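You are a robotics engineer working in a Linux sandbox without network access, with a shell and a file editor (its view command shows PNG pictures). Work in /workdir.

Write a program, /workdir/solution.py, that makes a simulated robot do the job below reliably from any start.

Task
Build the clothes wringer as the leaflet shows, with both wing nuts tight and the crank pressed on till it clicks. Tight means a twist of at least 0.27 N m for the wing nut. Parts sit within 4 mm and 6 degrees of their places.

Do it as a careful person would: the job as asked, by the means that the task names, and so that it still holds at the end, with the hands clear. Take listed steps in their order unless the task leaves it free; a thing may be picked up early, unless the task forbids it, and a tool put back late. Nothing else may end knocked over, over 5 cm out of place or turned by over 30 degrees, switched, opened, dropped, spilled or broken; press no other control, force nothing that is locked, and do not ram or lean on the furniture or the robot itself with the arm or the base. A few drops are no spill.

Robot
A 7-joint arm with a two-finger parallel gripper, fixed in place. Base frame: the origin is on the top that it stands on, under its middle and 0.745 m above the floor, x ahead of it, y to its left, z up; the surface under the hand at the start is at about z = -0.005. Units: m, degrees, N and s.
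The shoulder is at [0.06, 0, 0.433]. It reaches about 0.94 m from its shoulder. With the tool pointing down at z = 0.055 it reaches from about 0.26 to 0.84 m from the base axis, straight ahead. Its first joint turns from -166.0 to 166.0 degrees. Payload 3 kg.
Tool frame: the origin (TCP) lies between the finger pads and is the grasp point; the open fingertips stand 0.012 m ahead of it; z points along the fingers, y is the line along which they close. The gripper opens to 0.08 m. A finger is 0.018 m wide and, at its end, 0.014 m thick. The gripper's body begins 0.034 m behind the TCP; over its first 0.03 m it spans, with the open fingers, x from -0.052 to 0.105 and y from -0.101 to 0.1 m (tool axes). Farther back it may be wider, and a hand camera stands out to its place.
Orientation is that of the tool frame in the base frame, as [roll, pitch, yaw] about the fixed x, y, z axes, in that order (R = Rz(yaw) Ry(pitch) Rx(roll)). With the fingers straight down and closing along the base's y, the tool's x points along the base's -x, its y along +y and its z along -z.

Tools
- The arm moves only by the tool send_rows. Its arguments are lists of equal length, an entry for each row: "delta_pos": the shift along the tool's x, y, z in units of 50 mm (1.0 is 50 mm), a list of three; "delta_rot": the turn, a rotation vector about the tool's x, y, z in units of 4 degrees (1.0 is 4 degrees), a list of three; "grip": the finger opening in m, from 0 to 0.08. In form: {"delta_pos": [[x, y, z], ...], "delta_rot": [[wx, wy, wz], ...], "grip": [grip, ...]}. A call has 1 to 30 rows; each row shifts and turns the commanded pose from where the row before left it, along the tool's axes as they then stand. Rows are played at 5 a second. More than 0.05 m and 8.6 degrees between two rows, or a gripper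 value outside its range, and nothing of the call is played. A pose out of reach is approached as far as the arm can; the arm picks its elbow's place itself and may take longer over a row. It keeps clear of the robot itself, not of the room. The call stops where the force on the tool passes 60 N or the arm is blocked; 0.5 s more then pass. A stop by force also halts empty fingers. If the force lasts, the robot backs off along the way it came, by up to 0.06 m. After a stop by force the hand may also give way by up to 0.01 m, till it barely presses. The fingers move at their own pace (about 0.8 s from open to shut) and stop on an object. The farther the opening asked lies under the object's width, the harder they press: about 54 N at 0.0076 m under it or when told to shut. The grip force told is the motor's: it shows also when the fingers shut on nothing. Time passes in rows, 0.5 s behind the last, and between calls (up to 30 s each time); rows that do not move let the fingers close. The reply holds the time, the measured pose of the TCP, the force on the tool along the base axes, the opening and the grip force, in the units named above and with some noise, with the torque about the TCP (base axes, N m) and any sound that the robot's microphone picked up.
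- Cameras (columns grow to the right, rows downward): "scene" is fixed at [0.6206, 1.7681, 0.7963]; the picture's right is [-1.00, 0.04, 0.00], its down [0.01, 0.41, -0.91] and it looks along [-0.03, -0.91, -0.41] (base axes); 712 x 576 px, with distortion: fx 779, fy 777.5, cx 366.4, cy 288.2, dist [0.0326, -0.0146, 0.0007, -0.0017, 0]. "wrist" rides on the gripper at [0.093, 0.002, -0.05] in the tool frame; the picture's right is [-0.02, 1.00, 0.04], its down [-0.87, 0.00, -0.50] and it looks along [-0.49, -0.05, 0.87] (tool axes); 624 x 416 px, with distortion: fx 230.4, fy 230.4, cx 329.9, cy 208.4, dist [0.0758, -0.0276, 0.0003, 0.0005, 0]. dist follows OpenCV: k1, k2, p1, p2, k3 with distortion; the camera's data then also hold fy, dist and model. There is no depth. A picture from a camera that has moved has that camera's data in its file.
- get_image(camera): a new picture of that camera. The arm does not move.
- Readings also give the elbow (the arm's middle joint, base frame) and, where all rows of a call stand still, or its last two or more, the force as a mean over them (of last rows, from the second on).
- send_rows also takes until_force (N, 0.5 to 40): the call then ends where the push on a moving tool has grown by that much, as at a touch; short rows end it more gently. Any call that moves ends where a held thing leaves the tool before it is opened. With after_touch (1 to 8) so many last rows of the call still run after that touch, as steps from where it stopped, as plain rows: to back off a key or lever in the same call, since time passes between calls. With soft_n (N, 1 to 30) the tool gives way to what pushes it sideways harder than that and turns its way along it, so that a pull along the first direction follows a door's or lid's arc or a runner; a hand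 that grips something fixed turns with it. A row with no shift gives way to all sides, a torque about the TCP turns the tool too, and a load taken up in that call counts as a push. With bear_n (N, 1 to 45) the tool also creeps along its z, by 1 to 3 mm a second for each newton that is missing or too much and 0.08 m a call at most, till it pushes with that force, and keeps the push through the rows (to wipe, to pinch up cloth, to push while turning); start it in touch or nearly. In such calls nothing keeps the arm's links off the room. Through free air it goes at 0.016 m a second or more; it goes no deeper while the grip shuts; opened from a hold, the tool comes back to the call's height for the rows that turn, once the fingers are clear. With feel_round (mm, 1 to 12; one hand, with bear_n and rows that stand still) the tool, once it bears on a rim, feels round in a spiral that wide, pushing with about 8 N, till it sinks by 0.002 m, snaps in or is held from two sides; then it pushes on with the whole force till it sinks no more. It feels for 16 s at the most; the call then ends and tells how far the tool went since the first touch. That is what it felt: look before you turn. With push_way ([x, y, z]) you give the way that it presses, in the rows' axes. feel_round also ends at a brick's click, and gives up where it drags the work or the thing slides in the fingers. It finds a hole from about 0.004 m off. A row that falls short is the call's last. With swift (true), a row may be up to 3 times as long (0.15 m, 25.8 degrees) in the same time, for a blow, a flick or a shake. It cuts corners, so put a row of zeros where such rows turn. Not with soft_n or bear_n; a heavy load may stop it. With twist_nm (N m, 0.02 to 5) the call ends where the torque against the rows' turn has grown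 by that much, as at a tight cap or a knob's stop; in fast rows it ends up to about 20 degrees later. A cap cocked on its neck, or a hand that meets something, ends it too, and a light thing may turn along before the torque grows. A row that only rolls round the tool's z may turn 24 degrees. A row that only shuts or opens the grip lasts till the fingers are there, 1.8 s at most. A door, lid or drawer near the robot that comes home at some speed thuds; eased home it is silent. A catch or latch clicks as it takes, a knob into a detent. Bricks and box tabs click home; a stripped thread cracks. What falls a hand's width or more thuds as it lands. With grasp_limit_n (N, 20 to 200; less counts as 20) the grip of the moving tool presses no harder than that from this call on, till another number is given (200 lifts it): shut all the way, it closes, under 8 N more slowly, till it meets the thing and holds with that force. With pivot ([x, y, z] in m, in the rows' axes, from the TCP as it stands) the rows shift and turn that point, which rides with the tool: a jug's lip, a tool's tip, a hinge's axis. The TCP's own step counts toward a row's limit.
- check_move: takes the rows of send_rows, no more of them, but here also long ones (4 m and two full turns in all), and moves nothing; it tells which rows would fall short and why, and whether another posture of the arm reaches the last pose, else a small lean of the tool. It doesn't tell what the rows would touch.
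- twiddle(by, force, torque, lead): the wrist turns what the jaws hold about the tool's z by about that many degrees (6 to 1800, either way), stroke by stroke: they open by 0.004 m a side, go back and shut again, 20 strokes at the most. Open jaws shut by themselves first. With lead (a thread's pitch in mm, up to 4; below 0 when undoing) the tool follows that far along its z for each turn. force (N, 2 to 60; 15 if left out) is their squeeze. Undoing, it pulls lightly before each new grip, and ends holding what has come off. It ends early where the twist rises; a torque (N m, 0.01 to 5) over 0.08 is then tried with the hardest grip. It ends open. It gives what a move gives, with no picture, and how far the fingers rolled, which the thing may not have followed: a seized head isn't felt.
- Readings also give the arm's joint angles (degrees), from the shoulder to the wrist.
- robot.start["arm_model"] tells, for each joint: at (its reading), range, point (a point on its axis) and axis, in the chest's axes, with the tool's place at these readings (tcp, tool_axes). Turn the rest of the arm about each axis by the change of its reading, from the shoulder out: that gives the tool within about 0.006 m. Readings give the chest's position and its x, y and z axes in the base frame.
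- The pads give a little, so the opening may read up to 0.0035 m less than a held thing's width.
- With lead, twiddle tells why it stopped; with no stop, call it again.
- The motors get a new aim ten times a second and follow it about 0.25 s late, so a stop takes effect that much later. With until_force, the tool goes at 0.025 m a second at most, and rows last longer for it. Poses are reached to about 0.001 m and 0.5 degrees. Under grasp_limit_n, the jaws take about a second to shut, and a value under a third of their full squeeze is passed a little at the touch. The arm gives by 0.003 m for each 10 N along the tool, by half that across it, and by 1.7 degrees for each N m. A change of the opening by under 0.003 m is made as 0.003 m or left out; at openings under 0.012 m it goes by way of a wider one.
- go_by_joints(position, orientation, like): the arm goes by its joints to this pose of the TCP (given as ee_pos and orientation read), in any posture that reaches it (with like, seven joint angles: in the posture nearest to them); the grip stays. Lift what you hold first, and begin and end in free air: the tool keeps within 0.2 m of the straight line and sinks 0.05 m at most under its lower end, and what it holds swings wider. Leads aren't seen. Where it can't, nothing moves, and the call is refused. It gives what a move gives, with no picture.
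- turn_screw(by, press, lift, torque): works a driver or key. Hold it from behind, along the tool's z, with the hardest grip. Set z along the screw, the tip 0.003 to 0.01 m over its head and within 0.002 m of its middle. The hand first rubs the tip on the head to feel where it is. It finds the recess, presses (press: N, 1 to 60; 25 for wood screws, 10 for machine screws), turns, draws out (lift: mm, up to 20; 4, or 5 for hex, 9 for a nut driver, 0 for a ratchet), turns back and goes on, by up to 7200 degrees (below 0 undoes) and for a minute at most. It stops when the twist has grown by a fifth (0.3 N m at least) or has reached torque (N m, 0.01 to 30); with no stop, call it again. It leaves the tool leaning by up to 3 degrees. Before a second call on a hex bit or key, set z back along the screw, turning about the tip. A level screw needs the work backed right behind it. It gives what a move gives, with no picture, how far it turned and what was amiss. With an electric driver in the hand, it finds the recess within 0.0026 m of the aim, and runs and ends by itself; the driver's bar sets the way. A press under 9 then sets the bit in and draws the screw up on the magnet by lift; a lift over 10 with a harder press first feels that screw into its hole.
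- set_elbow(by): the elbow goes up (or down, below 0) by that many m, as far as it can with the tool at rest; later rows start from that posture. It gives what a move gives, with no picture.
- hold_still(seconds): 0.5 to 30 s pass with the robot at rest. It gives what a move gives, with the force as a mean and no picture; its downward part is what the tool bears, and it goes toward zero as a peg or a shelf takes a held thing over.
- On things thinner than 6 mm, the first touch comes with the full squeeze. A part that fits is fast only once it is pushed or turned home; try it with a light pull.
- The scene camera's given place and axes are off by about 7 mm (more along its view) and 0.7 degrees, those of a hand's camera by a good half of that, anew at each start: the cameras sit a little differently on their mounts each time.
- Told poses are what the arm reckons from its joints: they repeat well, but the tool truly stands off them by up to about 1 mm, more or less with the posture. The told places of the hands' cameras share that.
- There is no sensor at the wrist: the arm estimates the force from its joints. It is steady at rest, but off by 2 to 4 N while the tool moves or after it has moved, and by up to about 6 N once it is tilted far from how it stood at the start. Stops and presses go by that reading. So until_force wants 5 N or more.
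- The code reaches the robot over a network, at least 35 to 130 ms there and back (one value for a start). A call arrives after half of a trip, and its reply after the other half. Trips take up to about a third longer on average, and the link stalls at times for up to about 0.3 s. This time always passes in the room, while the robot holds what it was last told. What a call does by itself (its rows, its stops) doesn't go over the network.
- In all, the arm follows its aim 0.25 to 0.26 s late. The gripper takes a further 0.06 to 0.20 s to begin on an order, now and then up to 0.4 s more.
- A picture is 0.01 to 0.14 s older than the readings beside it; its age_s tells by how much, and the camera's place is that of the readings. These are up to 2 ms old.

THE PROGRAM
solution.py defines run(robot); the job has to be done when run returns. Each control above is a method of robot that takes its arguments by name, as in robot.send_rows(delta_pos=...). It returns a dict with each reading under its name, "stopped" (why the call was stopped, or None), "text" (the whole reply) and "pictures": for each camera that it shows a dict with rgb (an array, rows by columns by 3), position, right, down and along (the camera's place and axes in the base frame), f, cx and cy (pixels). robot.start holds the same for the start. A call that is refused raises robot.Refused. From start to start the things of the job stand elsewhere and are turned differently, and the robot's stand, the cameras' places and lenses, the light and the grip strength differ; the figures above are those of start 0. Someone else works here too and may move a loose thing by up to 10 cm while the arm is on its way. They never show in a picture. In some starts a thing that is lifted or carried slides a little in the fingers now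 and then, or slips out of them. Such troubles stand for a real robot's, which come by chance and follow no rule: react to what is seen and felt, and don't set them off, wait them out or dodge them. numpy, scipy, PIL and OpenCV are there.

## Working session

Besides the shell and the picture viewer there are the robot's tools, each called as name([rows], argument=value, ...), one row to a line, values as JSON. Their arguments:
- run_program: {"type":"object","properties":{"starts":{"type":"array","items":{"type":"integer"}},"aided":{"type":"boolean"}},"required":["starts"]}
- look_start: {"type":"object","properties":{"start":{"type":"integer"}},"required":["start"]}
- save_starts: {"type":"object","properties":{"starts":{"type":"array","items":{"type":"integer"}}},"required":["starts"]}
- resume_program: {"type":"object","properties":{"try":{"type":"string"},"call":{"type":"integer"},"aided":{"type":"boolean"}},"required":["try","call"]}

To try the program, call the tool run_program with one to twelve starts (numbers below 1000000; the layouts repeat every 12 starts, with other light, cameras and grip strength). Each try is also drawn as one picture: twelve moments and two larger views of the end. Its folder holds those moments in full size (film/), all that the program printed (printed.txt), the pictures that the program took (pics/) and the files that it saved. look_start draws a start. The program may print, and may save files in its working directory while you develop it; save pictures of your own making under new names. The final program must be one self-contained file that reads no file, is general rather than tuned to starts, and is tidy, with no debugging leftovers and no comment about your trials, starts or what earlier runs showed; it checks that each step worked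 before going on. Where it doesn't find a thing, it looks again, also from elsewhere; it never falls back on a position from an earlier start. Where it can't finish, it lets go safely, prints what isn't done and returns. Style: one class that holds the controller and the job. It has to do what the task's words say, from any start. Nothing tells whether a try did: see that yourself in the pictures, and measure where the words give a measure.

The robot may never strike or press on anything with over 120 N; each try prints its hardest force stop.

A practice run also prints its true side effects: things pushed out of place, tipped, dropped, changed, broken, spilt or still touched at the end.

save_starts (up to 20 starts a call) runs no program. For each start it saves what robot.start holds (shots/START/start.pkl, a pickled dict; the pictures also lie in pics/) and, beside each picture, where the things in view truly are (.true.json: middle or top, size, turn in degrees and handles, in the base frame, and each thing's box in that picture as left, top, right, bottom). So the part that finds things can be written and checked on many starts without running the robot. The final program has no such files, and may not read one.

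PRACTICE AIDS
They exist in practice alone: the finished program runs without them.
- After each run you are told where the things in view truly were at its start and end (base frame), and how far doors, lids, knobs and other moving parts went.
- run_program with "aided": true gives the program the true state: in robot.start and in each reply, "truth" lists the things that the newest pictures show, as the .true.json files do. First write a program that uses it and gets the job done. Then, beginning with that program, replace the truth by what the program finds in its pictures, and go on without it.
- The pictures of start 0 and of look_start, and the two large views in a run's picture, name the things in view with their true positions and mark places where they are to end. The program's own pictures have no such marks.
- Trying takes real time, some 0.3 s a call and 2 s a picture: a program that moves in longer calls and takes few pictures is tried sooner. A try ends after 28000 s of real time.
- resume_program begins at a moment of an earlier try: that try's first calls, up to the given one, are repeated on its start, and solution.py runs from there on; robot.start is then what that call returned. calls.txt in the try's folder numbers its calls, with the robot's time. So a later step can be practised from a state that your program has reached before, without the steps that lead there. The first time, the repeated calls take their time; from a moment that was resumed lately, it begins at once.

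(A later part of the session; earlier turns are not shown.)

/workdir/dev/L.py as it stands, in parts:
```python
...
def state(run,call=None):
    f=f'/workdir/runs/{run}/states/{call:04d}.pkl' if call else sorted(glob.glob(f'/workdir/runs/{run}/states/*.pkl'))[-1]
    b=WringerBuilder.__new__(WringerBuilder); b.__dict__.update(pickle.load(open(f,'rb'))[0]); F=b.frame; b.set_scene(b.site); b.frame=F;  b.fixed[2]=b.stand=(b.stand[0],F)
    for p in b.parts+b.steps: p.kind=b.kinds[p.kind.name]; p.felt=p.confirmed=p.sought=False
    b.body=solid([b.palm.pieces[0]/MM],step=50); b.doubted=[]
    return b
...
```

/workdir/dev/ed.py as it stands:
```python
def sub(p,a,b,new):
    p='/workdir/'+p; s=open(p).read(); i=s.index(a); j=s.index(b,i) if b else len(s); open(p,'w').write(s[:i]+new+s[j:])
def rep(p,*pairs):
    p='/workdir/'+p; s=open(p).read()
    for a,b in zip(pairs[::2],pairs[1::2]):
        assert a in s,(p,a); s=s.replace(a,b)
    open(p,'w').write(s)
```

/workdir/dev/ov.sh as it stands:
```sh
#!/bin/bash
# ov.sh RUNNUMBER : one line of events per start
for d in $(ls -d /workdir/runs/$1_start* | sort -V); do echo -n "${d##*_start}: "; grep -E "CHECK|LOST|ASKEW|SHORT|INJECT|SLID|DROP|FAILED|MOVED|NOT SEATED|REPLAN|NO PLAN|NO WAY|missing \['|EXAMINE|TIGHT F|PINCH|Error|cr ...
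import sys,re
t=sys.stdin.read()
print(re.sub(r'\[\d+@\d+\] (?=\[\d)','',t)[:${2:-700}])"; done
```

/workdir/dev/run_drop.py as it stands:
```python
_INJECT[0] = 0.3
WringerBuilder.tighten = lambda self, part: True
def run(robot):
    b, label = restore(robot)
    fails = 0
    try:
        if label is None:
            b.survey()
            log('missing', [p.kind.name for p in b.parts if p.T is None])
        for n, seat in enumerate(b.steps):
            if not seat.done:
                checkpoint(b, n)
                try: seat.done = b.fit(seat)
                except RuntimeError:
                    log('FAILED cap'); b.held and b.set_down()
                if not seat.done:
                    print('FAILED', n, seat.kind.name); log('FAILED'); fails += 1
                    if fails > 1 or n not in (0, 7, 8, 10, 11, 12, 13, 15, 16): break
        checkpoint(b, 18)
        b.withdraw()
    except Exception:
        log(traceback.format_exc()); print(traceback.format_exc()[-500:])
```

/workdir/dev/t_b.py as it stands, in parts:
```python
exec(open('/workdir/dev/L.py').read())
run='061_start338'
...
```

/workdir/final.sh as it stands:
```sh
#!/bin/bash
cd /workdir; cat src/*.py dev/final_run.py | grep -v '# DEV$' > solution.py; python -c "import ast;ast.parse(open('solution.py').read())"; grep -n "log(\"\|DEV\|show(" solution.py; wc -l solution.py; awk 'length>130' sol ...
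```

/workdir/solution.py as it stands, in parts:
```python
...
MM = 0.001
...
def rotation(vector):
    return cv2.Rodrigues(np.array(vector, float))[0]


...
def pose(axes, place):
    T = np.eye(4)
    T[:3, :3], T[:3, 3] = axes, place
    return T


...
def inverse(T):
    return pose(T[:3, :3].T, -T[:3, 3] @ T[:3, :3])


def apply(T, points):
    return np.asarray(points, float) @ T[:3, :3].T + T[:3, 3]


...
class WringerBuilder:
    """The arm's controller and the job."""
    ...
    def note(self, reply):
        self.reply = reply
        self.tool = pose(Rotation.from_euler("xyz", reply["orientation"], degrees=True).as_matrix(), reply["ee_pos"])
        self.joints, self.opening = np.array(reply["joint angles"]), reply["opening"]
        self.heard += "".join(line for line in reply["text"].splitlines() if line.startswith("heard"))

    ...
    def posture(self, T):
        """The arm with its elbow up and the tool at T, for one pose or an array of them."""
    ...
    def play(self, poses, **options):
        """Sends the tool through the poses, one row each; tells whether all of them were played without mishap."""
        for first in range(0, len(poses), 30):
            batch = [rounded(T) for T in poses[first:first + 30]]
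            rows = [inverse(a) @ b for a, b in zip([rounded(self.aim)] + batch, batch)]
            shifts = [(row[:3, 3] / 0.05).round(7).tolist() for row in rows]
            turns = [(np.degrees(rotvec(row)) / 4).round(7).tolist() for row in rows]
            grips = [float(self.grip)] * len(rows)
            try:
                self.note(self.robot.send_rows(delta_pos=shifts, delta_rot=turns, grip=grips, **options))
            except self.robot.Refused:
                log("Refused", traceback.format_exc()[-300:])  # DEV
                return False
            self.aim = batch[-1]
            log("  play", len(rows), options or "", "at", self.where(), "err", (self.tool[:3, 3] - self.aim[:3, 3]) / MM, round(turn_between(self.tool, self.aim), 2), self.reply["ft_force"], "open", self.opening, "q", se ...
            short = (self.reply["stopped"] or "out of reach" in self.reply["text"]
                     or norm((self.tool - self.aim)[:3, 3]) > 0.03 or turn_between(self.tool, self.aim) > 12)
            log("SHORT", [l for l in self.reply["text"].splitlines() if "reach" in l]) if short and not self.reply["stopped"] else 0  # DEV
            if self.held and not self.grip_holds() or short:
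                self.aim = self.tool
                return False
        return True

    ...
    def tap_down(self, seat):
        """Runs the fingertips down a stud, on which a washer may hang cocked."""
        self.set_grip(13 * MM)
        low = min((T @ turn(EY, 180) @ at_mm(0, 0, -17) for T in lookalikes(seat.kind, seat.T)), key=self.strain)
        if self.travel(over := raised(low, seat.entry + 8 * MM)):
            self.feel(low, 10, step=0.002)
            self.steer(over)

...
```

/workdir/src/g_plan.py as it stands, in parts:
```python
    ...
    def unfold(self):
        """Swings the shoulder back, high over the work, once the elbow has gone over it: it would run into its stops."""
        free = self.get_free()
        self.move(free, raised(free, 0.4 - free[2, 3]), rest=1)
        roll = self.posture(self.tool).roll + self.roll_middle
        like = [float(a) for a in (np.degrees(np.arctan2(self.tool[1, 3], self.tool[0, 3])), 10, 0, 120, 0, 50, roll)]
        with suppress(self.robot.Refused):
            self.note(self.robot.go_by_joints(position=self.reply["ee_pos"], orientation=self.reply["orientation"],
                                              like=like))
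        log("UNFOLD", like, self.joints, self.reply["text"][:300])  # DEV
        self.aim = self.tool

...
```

run_program(starts=[342,343,344,345,346,347,348,349,350,351,352,353], aided=true)

```text
start 342: the program ran to its end; ended at 538 s after 273 calls; force stops 0; side effects: none; picture: runs/063_start342/film.png
truly, at the start (base frame, m): drip pan middle [0.614, 0.277, 0.019], turned -30.0 degrees; drive roller middle [0.741, 0.07, 0.032], turned -33.0 degrees; top roller middle [0.671, 0.105, 0.032], turned -33.0 degrees; top bar middle [0.821, -0.039, 0.029], turned -105.0 degrees; feed shelf middle [0.421, 0.393, 0.021], turned -32.0 degrees; bearing fork middle [0.272, 0.286, 0.039], turned 98.0 degrees; pressure block middle [0.335, 0.556, 0.015], turned -180.0 degrees; coil spring middle [0.127, 0.451, 0.009], turned 1.0 degrees; cloth guide middle [0.205, 0.344, 0.02], turned 125.0 degrees; steel washer middle [0.203, 0.466, 0.018], turned -11.0 degrees; bearing fork middle [0.3, 0.332, 0.039], turned 71.0 degrees; pressure block middle [0.204, 0.238, 0.021], turned -110.0 degrees; coil spring middle [0.067, 0.343, 0.009], turned 157.0 degrees; cloth guide middle [0.29, 0.478, 0.02], turned 31.0 degrees; steel washer middle [0.241, 0.529, 0.018], turned 147.0 degrees; wringer crank middle [0.179, 0.545, 0.013], turned -173.0 degrees
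truly, at the end (base frame, m): drip pan middle [0.467, 0.169, 0.031], turned -33.0 degrees; drive roller middle [0.478, 0.156, 0.103], turned 110.0 degrees; top roller middle [0.671, 0.105, 0.032], turned -33.0 degrees; top bar middle [0.821, -0.039, 0.029], turned -105.0 degrees; feed shelf middle [0.421, 0.393, 0.021], turned -32.0 degrees; bearing fork middle [0.558, 0.108, 0.082], turned 147.0 degrees; pressure block middle [0.335, 0.556, 0.015], turned -180.0 degrees; coil spring middle [0.127, 0.451, 0.009], turned 1.0 degrees; cloth guide middle [0.205, 0.344, 0.02], turned 125.0 degrees; steel washer middle [0.203, 0.466, 0.018], turned -11.0 degrees; bearing fork middle [0.382, 0.225, 0.082], turned 146.0 degrees; pressure block middle [0.204, 0.238, 0.021], turned -110.0 degrees; coil spring middle [0.067, 0.343, 0.009], turned 157.0 degrees; cloth guide middle [0.29, 0.478, 0.02], turned 31.0 degrees; steel washer middle [0.241, 0.529, 0.018], turned 147.0 degrees; wringer crank middle [0.179, 0.545, 0.013], turned -173.0 degrees
FAILED 3 drive roller

start 343: the program ran to its end; ended at 1212 s after 640 calls; force stops 0; side effects: none; picture: runs/063_start343/film.png
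truly, at the start (base frame, m): drip pan middle [0.501, -0.464, 0.017], turned -94.0 degrees; drive roller middle [0.365, -0.639, 0.029], turned 81.0 degrees; top roller middle [0.368, -0.564, 0.029], turned 81.0 degrees; top bar middle [0.279, -0.807, 0.018], turned 40.0 degrees; feed shelf middle [0.526, -0.255, 0.019], turned -98.0 degrees; bearing fork middle [0.253, -0.089, 0.01], turned -170.0 degrees; pressure block middle [0.438, -0.126, 0.019], turned 131.0 degrees; coil spring middle [0.399, 0.035, 0.008], turned -90.0 degrees; cloth guide middle [0.295, -0.139, 0.018], turned 64.0 degrees; steel washer middle [0.491, -0.02, 0.016], turned -113.0 degrees; bearing fork middle [0.33, -0.135, 0.037], turned 111.0 degrees; pressure block middle [0.43, -0.051, 0.019], turned -6.0 degrees; coil spring middle [0.479, 0.057, 0.008], turned -19.0 degrees; cloth guide middle [0.373, 0.013, 0.018], turned -91.0 degrees; steel washer middle [0.562, -0.031, 0.016], turned 75.0 degrees; wringer crank middle [0.604, -0.245, 0.012], turned 81.0 degrees
truly, at the end (base frame, m): drip pan middle [0.344, -0.368, 0.029], turned -99.0 degrees; drive roller middle [0.345, -0.36, 0.065], turned -9.0 degrees; top roller middle [0.343, -0.37, 0.101], turned -9.0 degrees; top bar middle [0.343, -0.368, 0.156], turned -99.0 degrees; feed shelf middle [0.393, -0.376, 0.074], turned -99.0 degrees; bearing fork middle [0.328, -0.466, 0.077], turned -99.0 degrees; pressure block middle [0.359, -0.269, 0.119], turned 81.0 degrees; coil spring middle [0.327, -0.466, 0.132], turned -102.0 degrees; cloth guide middle [0.383, -0.439, 0.089], turned 16.0 degrees; steel washer middle [0.307, -0.462, 0.155], turned 160.0 degrees; bearing fork middle [0.359, -0.27, 0.077], turned 81.0 degrees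; pressure block middle [0.328, -0.466, 0.119], turned 81.0 degrees; coil spring middle [0.359, -0.269, 0.132], turned -42.0 degrees; cloth guide middle [0.404, -0.311, 0.089], turned -98.0 degrees; steel washer middle [0.379, -0.272, 0.155], turned 51.0 degrees; wringer crank middle [0.368, -0.222, 0.047], turned -10.0 degrees

start 344: the program ran to its end; ended at 1551 s after 792 calls; force stops 0; side effects: none; picture: runs/063_start344/film.png
truly, at the start (base frame, m): drip pan middle [0.71, 0.179, 0.014], turned 134.0 degrees; drive roller middle [0.755, -0.066, 0.026], turned 130.0 degrees; top roller middle [0.699, -0.015, 0.026], turned 130.0 degrees; top bar middle [0.901, -0.09, 0.022], turned 25.0 degrees; feed shelf middle [0.587, 0.324, 0.015], turned 129.0 degrees; bearing fork middle [0.283, 0.328, 0.033], turned -8.0 degrees; pressure block middle [0.322, 0.221, 0.015], turned -176.0 degrees; coil spring middle [0.327, 0.418, 0.014], turned -29.0 degrees; cloth guide middle [0.566, 0.42, 0.005], turned 69.0 degrees; steel washer middle [0.364, 0.445, 0.012], turned 130.0 degrees; bearing fork middle [0.383, 0.259, 0.033], turned 106.0 degrees; pressure block middle [0.444, 0.34, 0.015], turned 156.0 degrees; coil spring middle [0.266, 0.469, 0.004], turned 166.0 degrees; cloth guide middle [0.432, 0.444, 0.015], turned -35.0 degrees; steel washer middle [0.417, 0.494, 0.012], turned -40.0 degrees; wringer crank middle [0.505, 0.298, 0.035], turned 130.0 degrees
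truly, at the end (base frame, m): drip pan middle [0.533, 0.097, 0.025], turned 130.0 degrees; drive roller middle [0.528, 0.103, 0.061], turned 40.0 degrees; top roller middle [0.533, 0.096, 0.098], turned 40.0 degrees; top bar middle [0.532, 0.098, 0.154], turned 130.0 degrees; feed shelf middle [0.571, 0.13, 0.071], turned 130.0 degrees; bearing fork middle [0.598, 0.02, 0.074], turned 130.0 degrees; pressure block middle [0.598, 0.02, 0.116], turned 130.0 degrees; coil spring middle [0.598, 0.02, 0.129], turned -45.0 degrees; cloth guide middle [0.53, 0.181, 0.087], turned 72.0 degrees; steel washer middle [0.581, 0.006, 0.153], turned -118.0 degrees; bearing fork middle [0.468, 0.175, 0.074], turned 130.0 degrees; pressure block middle [0.467, 0.175, 0.116], turned 130.0 degrees; coil spring middle [0.468, 0.175, 0.129], turned 136.0 degrees; cloth guide middle [0.613, 0.08, 0.087], turned 32.0 degrees; steel washer middle [0.483, 0.189, 0.153], turned 63.0 degrees; wringer crank middle [0.438, 0.212, 0.044], turned 40.0 degrees

start 345: the program ran to its end; ended at 1252 s after 679 calls; force stops 0; side effects: none; picture: runs/063_start345/film.png
truly, at the start (base frame, m): drip pan middle [0.636, 0.405, 0.02], turned -33.0 degrees; drive roller middle [0.759, 0.176, 0.033], turned -33.0 degrees; top roller middle [0.686, 0.211, 0.033], turned 147.0 degrees; top bar middle [0.877, 0.068, 0.024], turned -69.0 degrees; feed shelf middle [0.446, 0.498, 0.022], turned -36.0 degrees; bearing fork middle [0.279, 0.471, 0.04], turned 154.0 degrees; pressure block middle [0.335, 0.427, 0.022], turned -93.0 degrees; coil spring middle [0.151, 0.484, 0.02], turned 63.0 degrees; cloth guide middle [0.355, 0.654, 0.011], turned 150.0 degrees; steel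 washer middle [0.214, 0.558, 0.019], turned -37.0 degrees; bearing fork middle [0.121, 0.403, 0.04], turned -83.0 degrees; pressure block middle [0.227, 0.365, 0.022], turned -29.0 degrees; coil spring middle [0.163, 0.513, 0.02], turned -41.0 degrees; cloth guide middle [0.293, 0.365, 0.021], turned -175.0 degrees; steel washer middle [0.248, 0.624, 0.019], turned 169.0 degrees; wringer crank middle [0.398, 0.459, 0.042], turned 147.0 degrees
truly, at the end (base frame, m): drip pan middle [0.487, 0.268, 0.032], turned -33.0 degrees; drive roller middle [0.48, 0.273, 0.07], turned 57.0 degrees; top roller middle [0.488, 0.268, 0.108], turned -123.0 degrees; top bar middle [0.487, 0.268, 0.166], turned 147.0 degrees; feed shelf middle [0.515, 0.313, 0.08], turned -33.0 degrees; bearing fork middle [0.398, 0.326, 0.083], turned -33.0 degrees; pressure block middle [0.398, 0.326, 0.127], turned -33.0 degrees; coil spring middle [0.575, 0.211, 0.14], turned 125.0 degrees; cloth guide middle [0.573, 0.276, 0.096], turned 95.0 degrees; steel washer middle [0.564, 0.193, 0.165], turned -143.0 degrees; bearing fork middle [0.575, 0.212, 0.083], turned -33.0 degrees; pressure block middle [0.575, 0.211, 0.127], turned -33.0 degrees; coil spring middle [0.399, 0.326, 0.14], turned -44.0 degrees; cloth guide middle [0.459, 0.35, 0.096], turned 132.0 degrees; steel washer middle [0.41, 0.343, 0.165], turned 80.0 degrees; wringer crank middle [0.356, 0.353, 0.051], turned 57.0 degrees

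start 346: the program ran to its end; ended at 520 s after 272 calls; force stops 0; side effects: none; picture: runs/063_start346/film.png
truly, at the start (base frame, m): drip pan middle [0.685, 0.152, 0.014], turned -45.0 degrees; drive roller middle [0.748, -0.071, 0.026], turned -47.0 degrees; top roller middle [0.69, -0.021, 0.026], turned -47.0 degrees; top bar middle [0.834, -0.201, 0.019], turned 167.0 degrees; feed shelf middle [0.54, 0.324, 0.015], turned -47.0 degrees; bearing fork middle [0.465, 0.44, 0.033], turned 76.0 degrees; pressure block middle [0.37, 0.404, 0.015], turned -70.0 degrees; coil spring middle [0.148, 0.377, 0.004], turned 17.0 degrees; cloth guide middle [0.423, 0.387, 0.014], turned 53.0 degrees; steel washer middle [0.324, 0.424, 0.012], turned -56.0 degrees; bearing fork middle [0.211, 0.285, 0.033], turned -50.0 degrees; pressure block middle [0.317, 0.301, 0.015], turned -151.0 degrees; coil spring middle [0.243, 0.468, 0.004], turned -148.0 degrees; cloth guide middle [0.402, 0.321, 0.014], turned 97.0 degrees; steel washer middle [0.38, 0.473, 0.012], turned 153.0 degrees; wringer crank middle [0.487, 0.253, 0.012], turned 60.0 degrees
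truly, at the end (base frame, m): drip pan middle [0.517, 0.084, 0.025], turned -47.0 degrees; drive roller middle [0.552, 0.096, 0.077], turned 41.0 degrees; top roller middle [0.69, -0.021, 0.026], turned -47.0 degrees; top bar middle [0.834, -0.201, 0.019], turned 167.0 degrees; feed shelf middle [0.54, 0.324, 0.015], turned -47.0 degrees; bearing fork middle [0.447, 0.159, 0.075], turned -48.0 degrees; pressure block middle [0.37, 0.404, 0.015], turned -70.0 degrees; coil spring middle [0.148, 0.377, 0.004], turned 17.0 degrees; cloth guide middle [0.423, 0.387, 0.014], turned 53.0 degrees; steel washer middle [0.324, 0.424, 0.012], turned -56.0 degrees; bearing fork middle [0.585, 0.008, 0.075], turned -48.0 degrees; pressure block middle [0.317, 0.301, 0.015], turned -151.0 degrees; coil spring middle [0.243, 0.468, 0.004], turned -148.0 degrees; cloth guide middle [0.402, 0.321, 0.014], turned 97.0 degrees; steel washer middle [0.38, 0.473, 0.012], turned 153.0 degrees; wringer crank middle [0.487, 0.253, 0.012], turned 60.0 degrees
FAILED 3 drive roller

start 347: the program ran to its end; ended at 637 s after 287 calls; force stops 0; side effects: none; picture: runs/063_start347/film.png
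truly, at the start (base frame, m): drip pan middle [0.691, 0.351, 0.017], turned -18.0 degrees; drive roller middle [0.796, 0.12, 0.029], turned -35.0 degrees; top roller middle [0.728, 0.155, 0.029], turned -35.0 degrees; top bar middle [0.886, 0.004, 0.022], turned -134.0 degrees; feed shelf middle [0.504, 0.447, 0.019], turned -40.0 degrees; bearing fork middle [0.322, 0.477, 0.037], turned 162.0 degrees; pressure block middle [0.201, 0.31, 0.013], turned -89.0 degrees; coil spring middle [0.223, 0.502, 0.008], turned 11.0 degrees; cloth guide middle [0.337, 0.313, 0.018], turned 137.0 degrees; steel washer middle [0.285, 0.513, 0.016], turned 156.0 degrees; bearing fork middle [0.358, 0.402, 0.037], turned -73.0 degrees; pressure block middle [0.45, 0.576, 0.01], turned -88.0 degrees; coil spring middle [0.187, 0.523, 0.008], turned -81.0 degrees; cloth guide middle [0.388, 0.449, 0.018], turned 70.0 degrees; steel washer middle [0.324, 0.578, 0.016], turned 151.0 degrees; wringer crank middle [0.555, 0.485, 0.014], turned -26.0 degrees
truly, at the end (base frame, m): drip pan middle [0.537, 0.219, 0.028], turned 145.0 degrees; drive roller middle [0.677, 0.165, 0.025], turned -29.0 degrees; top roller middle [0.271, 0.359, 0.025], turned -90.0 degrees; top bar middle [0.887, 0.004, 0.021], turned -133.0 degrees; feed shelf middle [0.504, 0.447, 0.019], turned -40.0 degrees; bearing fork middle [0.62, 0.162, 0.078], turned 146.0 degrees; coil spring middle [0.223, 0.502, 0.008], turned 11.0 degrees; cloth guide middle [0.337, 0.313, 0.018], turned 137.0 degrees; steel washer middle [0.285, 0.513, 0.016], turned 156.0 degrees; bearing fork middle [0.453, 0.278, 0.078], turned 145.0 degrees; pressure block middle [0.45, 0.576, 0.01], turned -88.0 degrees; coil spring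 middle [0.187, 0.523, 0.008], turned -81.0 degrees; cloth guide middle [0.388, 0.449, 0.018], turned 70.0 degrees; steel washer middle [0.324, 0.577, 0.016], turned 151.0 degrees; wringer crank middle [0.555, 0.485, 0.013], turned -25.0 degrees; wing nut middle [0.239, 0.414, 0.014], turned 36.0 degrees
FAILED 3 drive roller

start 348: the program ran to its end; ended at 1167 s after 579 calls; force stops 0; side effects: none; picture: runs/063_start348/film.png
truly, at the start (base frame, m): drip pan middle [0.707, 0.144, 0.015], turned 120.0 degrees; drive roller middle [0.678, -0.04, 0.027], turned -55.0 degrees; top roller middle [0.73, -0.097, 0.027], turned -55.0 degrees; top bar middle [0.868, -0.185, 0.017], turned 43.0 degrees; feed shelf middle [0.58, 0.323, 0.016], turned -60.0 degrees; bearing fork middle [0.291, 0.291, 0.035], turned -57.0 degrees; pressure block middle [0.3, 0.206, 0.007], turned 32.0 degrees; coil spring middle [0.249, 0.446, 0.005], turned 77.0 degrees; cloth guide middle [0.535, 0.442, 0.016], turned 93.0 degrees; steel washer middle [0.375, 0.459, 0.014], turned -73.0 degrees; bearing fork middle [0.237, 0.334, 0.035], turned -123.0 degrees; pressure block middle [0.353, 0.33, 0.017], turned 44.0 degrees; coil spring middle [0.303, 0.425, 0.015], turned -110.0 degrees; cloth guide middle [0.415, 0.338, 0.016], turned 105.0 degrees; steel washer middle [0.439, 0.496, 0.014], turned -51.0 degrees; wringer crank middle [0.538, 0.262, 0.014], turned -54.0 degrees
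truly, at the end (base frame, m): drip pan middle [0.519, 0.089, 0.026], turned 125.0 degrees; drive roller middle [0.515, 0.095, 0.064], turned 35.0 degrees; top roller middle [0.52, 0.088, 0.102], turned 35.0 degrees; top bar middle [0.519, 0.089, 0.159], turned 125.0 degrees; feed shelf middle [0.562, 0.118, 0.074], turned -55.0 degrees; bearing fork middle [0.46, 0.173, 0.077], turned 125.0 degrees; pressure block middle [0.46, 0.173, 0.12], turned -55.0 degrees; coil spring middle [0.46, 0.173, 0.133], turned 47.0 degrees; cloth guide middle [0.6, 0.063, 0.09], turned 113.0 degrees; steel washer middle [0.561, -0.008, 0.157], turned -160.0 degrees; bearing fork middle [0.579, 0.003, 0.077], turned 125.0 degrees; pressure block middle [0.578, 0.004, 0.12], turned 125.0 degrees; coil spring middle [0.579, 0.003, 0.133], turned 103.0 degrees; cloth guide middle [0.524, 0.173, 0.09], turned 95.0 degrees; steel washer middle [0.477, 0.186, 0.157], turned -133.0 degrees; wringer crank middle [0.432, 0.214, 0.046], turned -144.0 degrees

start 349: the program ran to its end; ended at 1245 s after 644 calls; force stops 0; side effects: none; picture: runs/063_start349/film.png
truly, at the start (base frame, m): drip pan middle [0.791, 0.096, 0.017], turned 123.0 degrees; drive roller middle [0.809, -0.142, 0.029], turned -49.0 degrees; top roller middle [0.753, -0.093, 0.029], turned -49.0 degrees; top bar middle [0.884, -0.198, 0.028], turned -148.0 degrees; feed shelf middle [0.609, 0.25, 0.019], turned -68.0 degrees; bearing fork middle [0.351, 0.233, 0.036], turned -90.0 degrees; pressure block middle [0.437, 0.164, 0.019], turned 44.0 degrees; coil spring middle [0.346, 0.379, 0.008], turned 106.0 degrees; cloth guide middle [0.483, 0.279, 0.018], turned 167.0 degrees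; steel washer middle [0.41, 0.352, 0.016], turned 131.0 degrees; bearing fork middle [0.57, 0.385, 0.027], turned 77.0 degrees; pressure block middle [0.46, 0.231, 0.019], turned 0.0 degrees; coil spring middle [0.326, 0.418, 0.008], turned 64.0 degrees; cloth guide middle [0.641, 0.313, 0.007], turned -54.0 degrees; steel washer middle [0.461, 0.401, 0.016], turned -35.0 degrees; wringer crank middle [0.566, 0.184, 0.016], turned 18.0 degrees
truly, at the end (base frame, m): drip pan middle [0.586, 0.014, 0.028], turned -49.0 degrees; drive roller middle [0.581, 0.02, 0.064], turned 41.0 degrees; top roller middle [0.587, 0.012, 0.101], turned 41.0 degrees; top bar middle [0.585, 0.013, 0.156], turned -48.0 degrees; feed shelf middle [0.624, 0.046, 0.074], turned -49.0 degrees; bearing fork middle [0.652, -0.062, 0.077], turned 131.0 degrees; pressure block middle [0.651, -0.062, 0.119], turned 131.0 degrees; coil spring middle [0.651, -0.062, 0.131], turned 112.0 degrees; cloth guide middle [0.581, 0.096, 0.089], turned -178.0 degrees; steel washer middle [0.534, 0.102, 0.155], turned 78.0 degrees; bearing fork middle [0.52, 0.088, 0.077], turned 131.0 degrees; pressure block middle [0.519, 0.088, 0.119], turned -48.0 degrees; coil spring middle [0.519, 0.089, 0.131], turned 50.0 degrees; cloth guide middle [0.666, -0.002, 0.089], turned -14.0 degrees; steel washer middle [0.636, -0.075, 0.155], turned 108.0 degrees; wringer crank middle [0.489, 0.125, 0.047], turned 40.0 degrees

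start 350: the program ran to its end; ended at 655 s after 344 calls; force stops 0; side effects: none; picture: runs/063_start350/film.png
truly, at the start (base frame, m): drip pan middle [0.697, 0.041, 0.012], turned -57.0 degrees; drive roller middle [0.723, -0.204, 0.024], turned -57.0 degrees; top roller middle [0.673, -0.144, 0.024], turned -57.0 degrees; top bar middle [0.782, -0.35, 0.012], turned 33.0 degrees; feed shelf middle [0.583, 0.218, 0.013], turned -57.0 degrees; bearing fork middle [0.453, 0.283, 0.032], turned 17.0 degrees; pressure block middle [0.392, 0.217, 0.014], turned 90.0 degrees; coil spring middle [0.342, 0.333, 0.012], turned -67.0 degrees; cloth guide middle [0.44, 0.184, 0.013], turned -38.0 degrees; steel washer middle [0.383, 0.368, 0.01], turned -39.0 degrees; bearing fork middle [0.209, 0.203, 0.003], turned -20.0 degrees; pressure block middle [0.308, 0.199, 0.014], turned 63.0 degrees; coil spring middle [0.283, 0.316, 0.012], turned -168.0 degrees; cloth guide middle [0.532, 0.359, 0.013], turned -2.0 degrees; steel washer middle [0.45, 0.412, 0.01], turned 147.0 degrees; wringer crank middle [0.633, 0.269, 0.006], turned 115.0 degrees
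truly, at the end (base frame, m): drip pan middle [0.515, -0.007, 0.023], turned -57.0 degrees; drive roller middle [0.545, -0.023, 0.1], turned 82.0 degrees; top roller middle [0.673, -0.144, 0.024], turned -57.0 degrees; top bar middle [0.782, -0.35, 0.012], turned 33.0 degrees; feed shelf middle [0.583, 0.218, 0.013], turned -57.0 degrees; bearing fork middle [0.461, 0.079, 0.074], turned 123.0 degrees; pressure block middle [0.392, 0.217, 0.014], turned 90.0 degrees; coil spring middle [0.342, 0.334, 0.012], turned -67.0 degrees; cloth guide middle [0.44, 0.184, 0.013], turned -38.0 degrees; steel washer middle [0.383, 0.368, 0.01], turned -39.0 degrees; bearing fork middle [0.572, -0.096, 0.074], turned 123.0 degrees; pressure block middle [0.308, 0.199, 0.014], turned 63.0 degrees; coil spring middle [0.283, 0.316, 0.012], turned -168.0 degrees; cloth guide middle [0.532, 0.359, 0.013], turned -2.0 degrees; steel washer middle [0.45, 0.412, 0.01], turned 147.0 degrees; wringer crank middle [0.633, 0.269, 0.006], turned 115.0 degrees
FAILED 3 drive roller

start 351: the program ran to its end; ended at 1500 s after 751 calls; force stops 0; side effects: none; picture: runs/063_start351/film.png
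truly, at the start (base frame, m): drip pan middle [0.624, 0.22, 0.011], turned -44.0 degrees; drive roller middle [0.71, -0.005, 0.024], turned 137.0 degrees; top roller middle [0.647, 0.04, 0.024], turned 137.0 degrees; top bar middle [0.868, -0.046, 0.015], turned -124.0 degrees; feed shelf middle [0.469, 0.383, 0.013], turned -32.0 degrees; bearing fork middle [0.328, 0.324, 0.031], turned 83.0 degrees; pressure block middle [0.227, 0.255, 0.013], turned 176.0 degrees; coil spring middle [0.179, 0.469, 0.001], turned -172.0 degrees; cloth guide middle [0.151, 0.296, 0.012], turned -6.0 degrees; steel washer middle [0.24, 0.461, 0.01], turned -51.0 degrees; bearing fork middle [0.303, 0.265, 0.031], turned -58.0 degrees; pressure block middle [0.369, 0.376, 0.013], turned 48.0 degrees; coil spring middle [0.131, 0.454, 0.001], turned 1.0 degrees; cloth guide middle [0.166, 0.341, 0.012], turned 123.0 degrees; steel washer middle [0.297, 0.52, 0.01], turned -59.0 degrees; wringer crank middle [0.464, 0.293, 0.01], turned 54.0 degrees
truly, at the end (base frame, m): drip pan middle [0.461, 0.132, 0.023], turned -43.0 degrees; drive roller middle [0.455, 0.138, 0.06], turned 47.0 degrees; top roller middle [0.461, 0.131, 0.099], turned 47.0 degrees; top bar middle [0.461, 0.132, 0.156], turned -43.0 degrees; feed shelf middle [0.497, 0.171, 0.07], turned -43.0 degrees; bearing fork middle [0.385, 0.202, 0.074], turned -43.0 degrees; pressure block middle [0.537, 0.062, 0.117], turned 137.0 degrees; coil spring middle [0.385, 0.203, 0.13], turned 150.0 degrees; cloth guide middle [0.447, 0.217, 0.086], turned -32.0 degrees; steel washer middle [0.524, 0.045, 0.155], turned 153.0 degrees; bearing fork middle [0.537, 0.062, 0.074], turned 137.0 degrees; pressure block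 middle [0.384, 0.203, 0.117], turned -43.0 degrees; coil spring middle [0.537, 0.062, 0.13], turned 100.0 degrees; cloth guide middle [0.547, 0.126, 0.086], turned 51.0 degrees; steel washer middle [0.399, 0.218, 0.155], turned -95.0 degrees; wringer crank middle [0.347, 0.236, 0.042], turned -132.0 degrees

start 352: the program ran to its end; ended at 1135 s after 579 calls; force stops 0; side effects: none; picture: runs/063_start352/film.png
truly, at the start (base frame, m): drip pan middle [0.624, 0.358, 0.011], turned -34.0 degrees; drive roller middle [0.744, 0.156, 0.024], turned -35.0 degrees; top roller middle [0.673, 0.193, 0.024], turned -35.0 degrees; top bar middle [0.866, 0.082, 0.017], turned 63.0 degrees; feed shelf middle [0.424, 0.504, 0.013], turned 148.0 degrees; bearing fork middle [0.19, 0.342, 0.032], turned -45.0 degrees; pressure block middle [0.313, 0.453, 0.013], turned 85.0 degrees; coil spring middle [0.125, 0.531, 0.001], turned 87.0 degrees; cloth guide middle [0.328, 0.509, 0.012], turned 125.0 degrees; steel washer middle [0.203, 0.573, 0.01], turned 146.0 degrees; bearing fork middle [0.201, 0.417, 0.032], turned 38.0 degrees; pressure block middle [0.374, 0.608, 0.013], turned -74.0 degrees; coil spring middle [0.174, 0.527, 0.011], turned -114.0 degrees; cloth guide middle [0.241, 0.392, 0.012], turned 71.0 degrees; steel washer middle [0.249, 0.642, 0.01], turned 143.0 degrees; wringer crank middle [0.388, 0.459, 0.034], turned 145.0 degrees
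truly, at the end (base frame, m): drip pan middle [0.472, 0.263, 0.023], turned 145.0 degrees; drive roller middle [0.465, 0.267, 0.062], turned 55.0 degrees; top roller middle [0.473, 0.261, 0.101], turned 55.0 degrees; top bar middle [0.472, 0.262, 0.16], turned 145.0 degrees; feed shelf middle [0.502, 0.306, 0.072], turned 145.0 degrees; bearing fork middle [0.56, 0.2, 0.076], turned -35.0 degrees; pressure block middle [0.56, 0.2, 0.12], turned -35.0 degrees; coil spring middle [0.559, 0.2, 0.134], turned 58.0 degrees; cloth guide middle [0.56, 0.267, 0.089], turned 94.0 degrees; steel washer middle [0.547, 0.183, 0.159], turned 52.0 degrees; bearing fork middle [0.384, 0.323, 0.076], turned 145.0 degrees; pressure block middle [0.384, 0.323, 0.12], turned 145.0 degrees; coil spring middle [0.383, 0.324, 0.134], turned -60.0 degrees; cloth guide middle [0.446, 0.347, 0.089], turned 69.0 degrees; steel washer middle [0.397, 0.341, 0.159], turned -134.0 degrees; wringer crank middle [0.342, 0.354, 0.043], turned 55.0 degrees

start 353: the program ran to its end; ended at 1144 s after 602 calls; force stops 0; side effects: none; picture: runs/063_start353/film.png
truly, at the start (base frame, m): drip pan middle [0.746, 0.126, 0.016], turned -56.0 degrees; drive roller middle [0.789, -0.122, 0.028], turned -52.0 degrees; top roller middle [0.734, -0.067, 0.028], turned 128.0 degrees; top bar middle [0.805, -0.209, 0.027], turned 47.0 degrees; feed shelf middle [0.618, 0.288, 0.017], turned 144.0 degrees; bearing fork middle [0.497, 0.283, 0.035], turned 16.0 degrees; pressure block middle [0.405, 0.2, 0.018], turned 76.0 degrees; coil spring middle [0.305, 0.45, 0.007], turned 22.0 degrees; cloth guide middle [0.498, 0.374, 0.017], turned 35.0 degrees; steel washer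 middle [0.418, 0.404, 0.015], turned 113.0 degrees; bearing fork middle [0.417, 0.319, 0.035], turned -66.0 degrees; pressure block middle [0.576, 0.386, 0.018], turned 170.0 degrees; coil spring middle [0.333, 0.408, 0.007], turned -94.0 degrees; cloth guide middle [0.332, 0.23, 0.017], turned 146.0 degrees; steel washer middle [0.474, 0.453, 0.015], turned -47.0 degrees; wringer crank middle [0.595, 0.225, 0.015], turned 151.0 degrees
truly, at the end (base frame, m): drip pan middle [0.572, 0.049, 0.027], turned -52.0 degrees; drive roller middle [0.566, 0.055, 0.064], turned 38.0 degrees; top roller middle [0.57, 0.049, 0.101], turned -142.0 degrees; top bar middle [0.571, 0.049, 0.157], turned 128.0 degrees; feed shelf middle [0.611, 0.081, 0.074], turned 128.0 degrees; bearing fork middle [0.509, 0.128, 0.077], turned 128.0 degrees; pressure block middle [0.634, -0.031, 0.119], turned 128.0 degrees; coil spring middle [0.635, -0.031, 0.132], turned -19.0 degrees; cloth guide middle [0.571, 0.132, 0.089], turned 57.0 degrees; steel washer middle [0.617, -0.044, 0.156], turned 16.0 degrees; bearing fork middle [0.634, -0.032, 0.077], turned -52.0 degrees; pressure block middle [0.509, 0.128, 0.119], turned 128.0 degrees; coil spring middle [0.509, 0.128, 0.132], turned -124.0 degrees; cloth guide middle [0.653, 0.029, 0.089], turned 130.0 degrees; steel washer middle [0.524, 0.141, 0.156], turned 34.0 degrees; wringer crank middle [0.478, 0.166, 0.046], turned -141.0 degrees
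```

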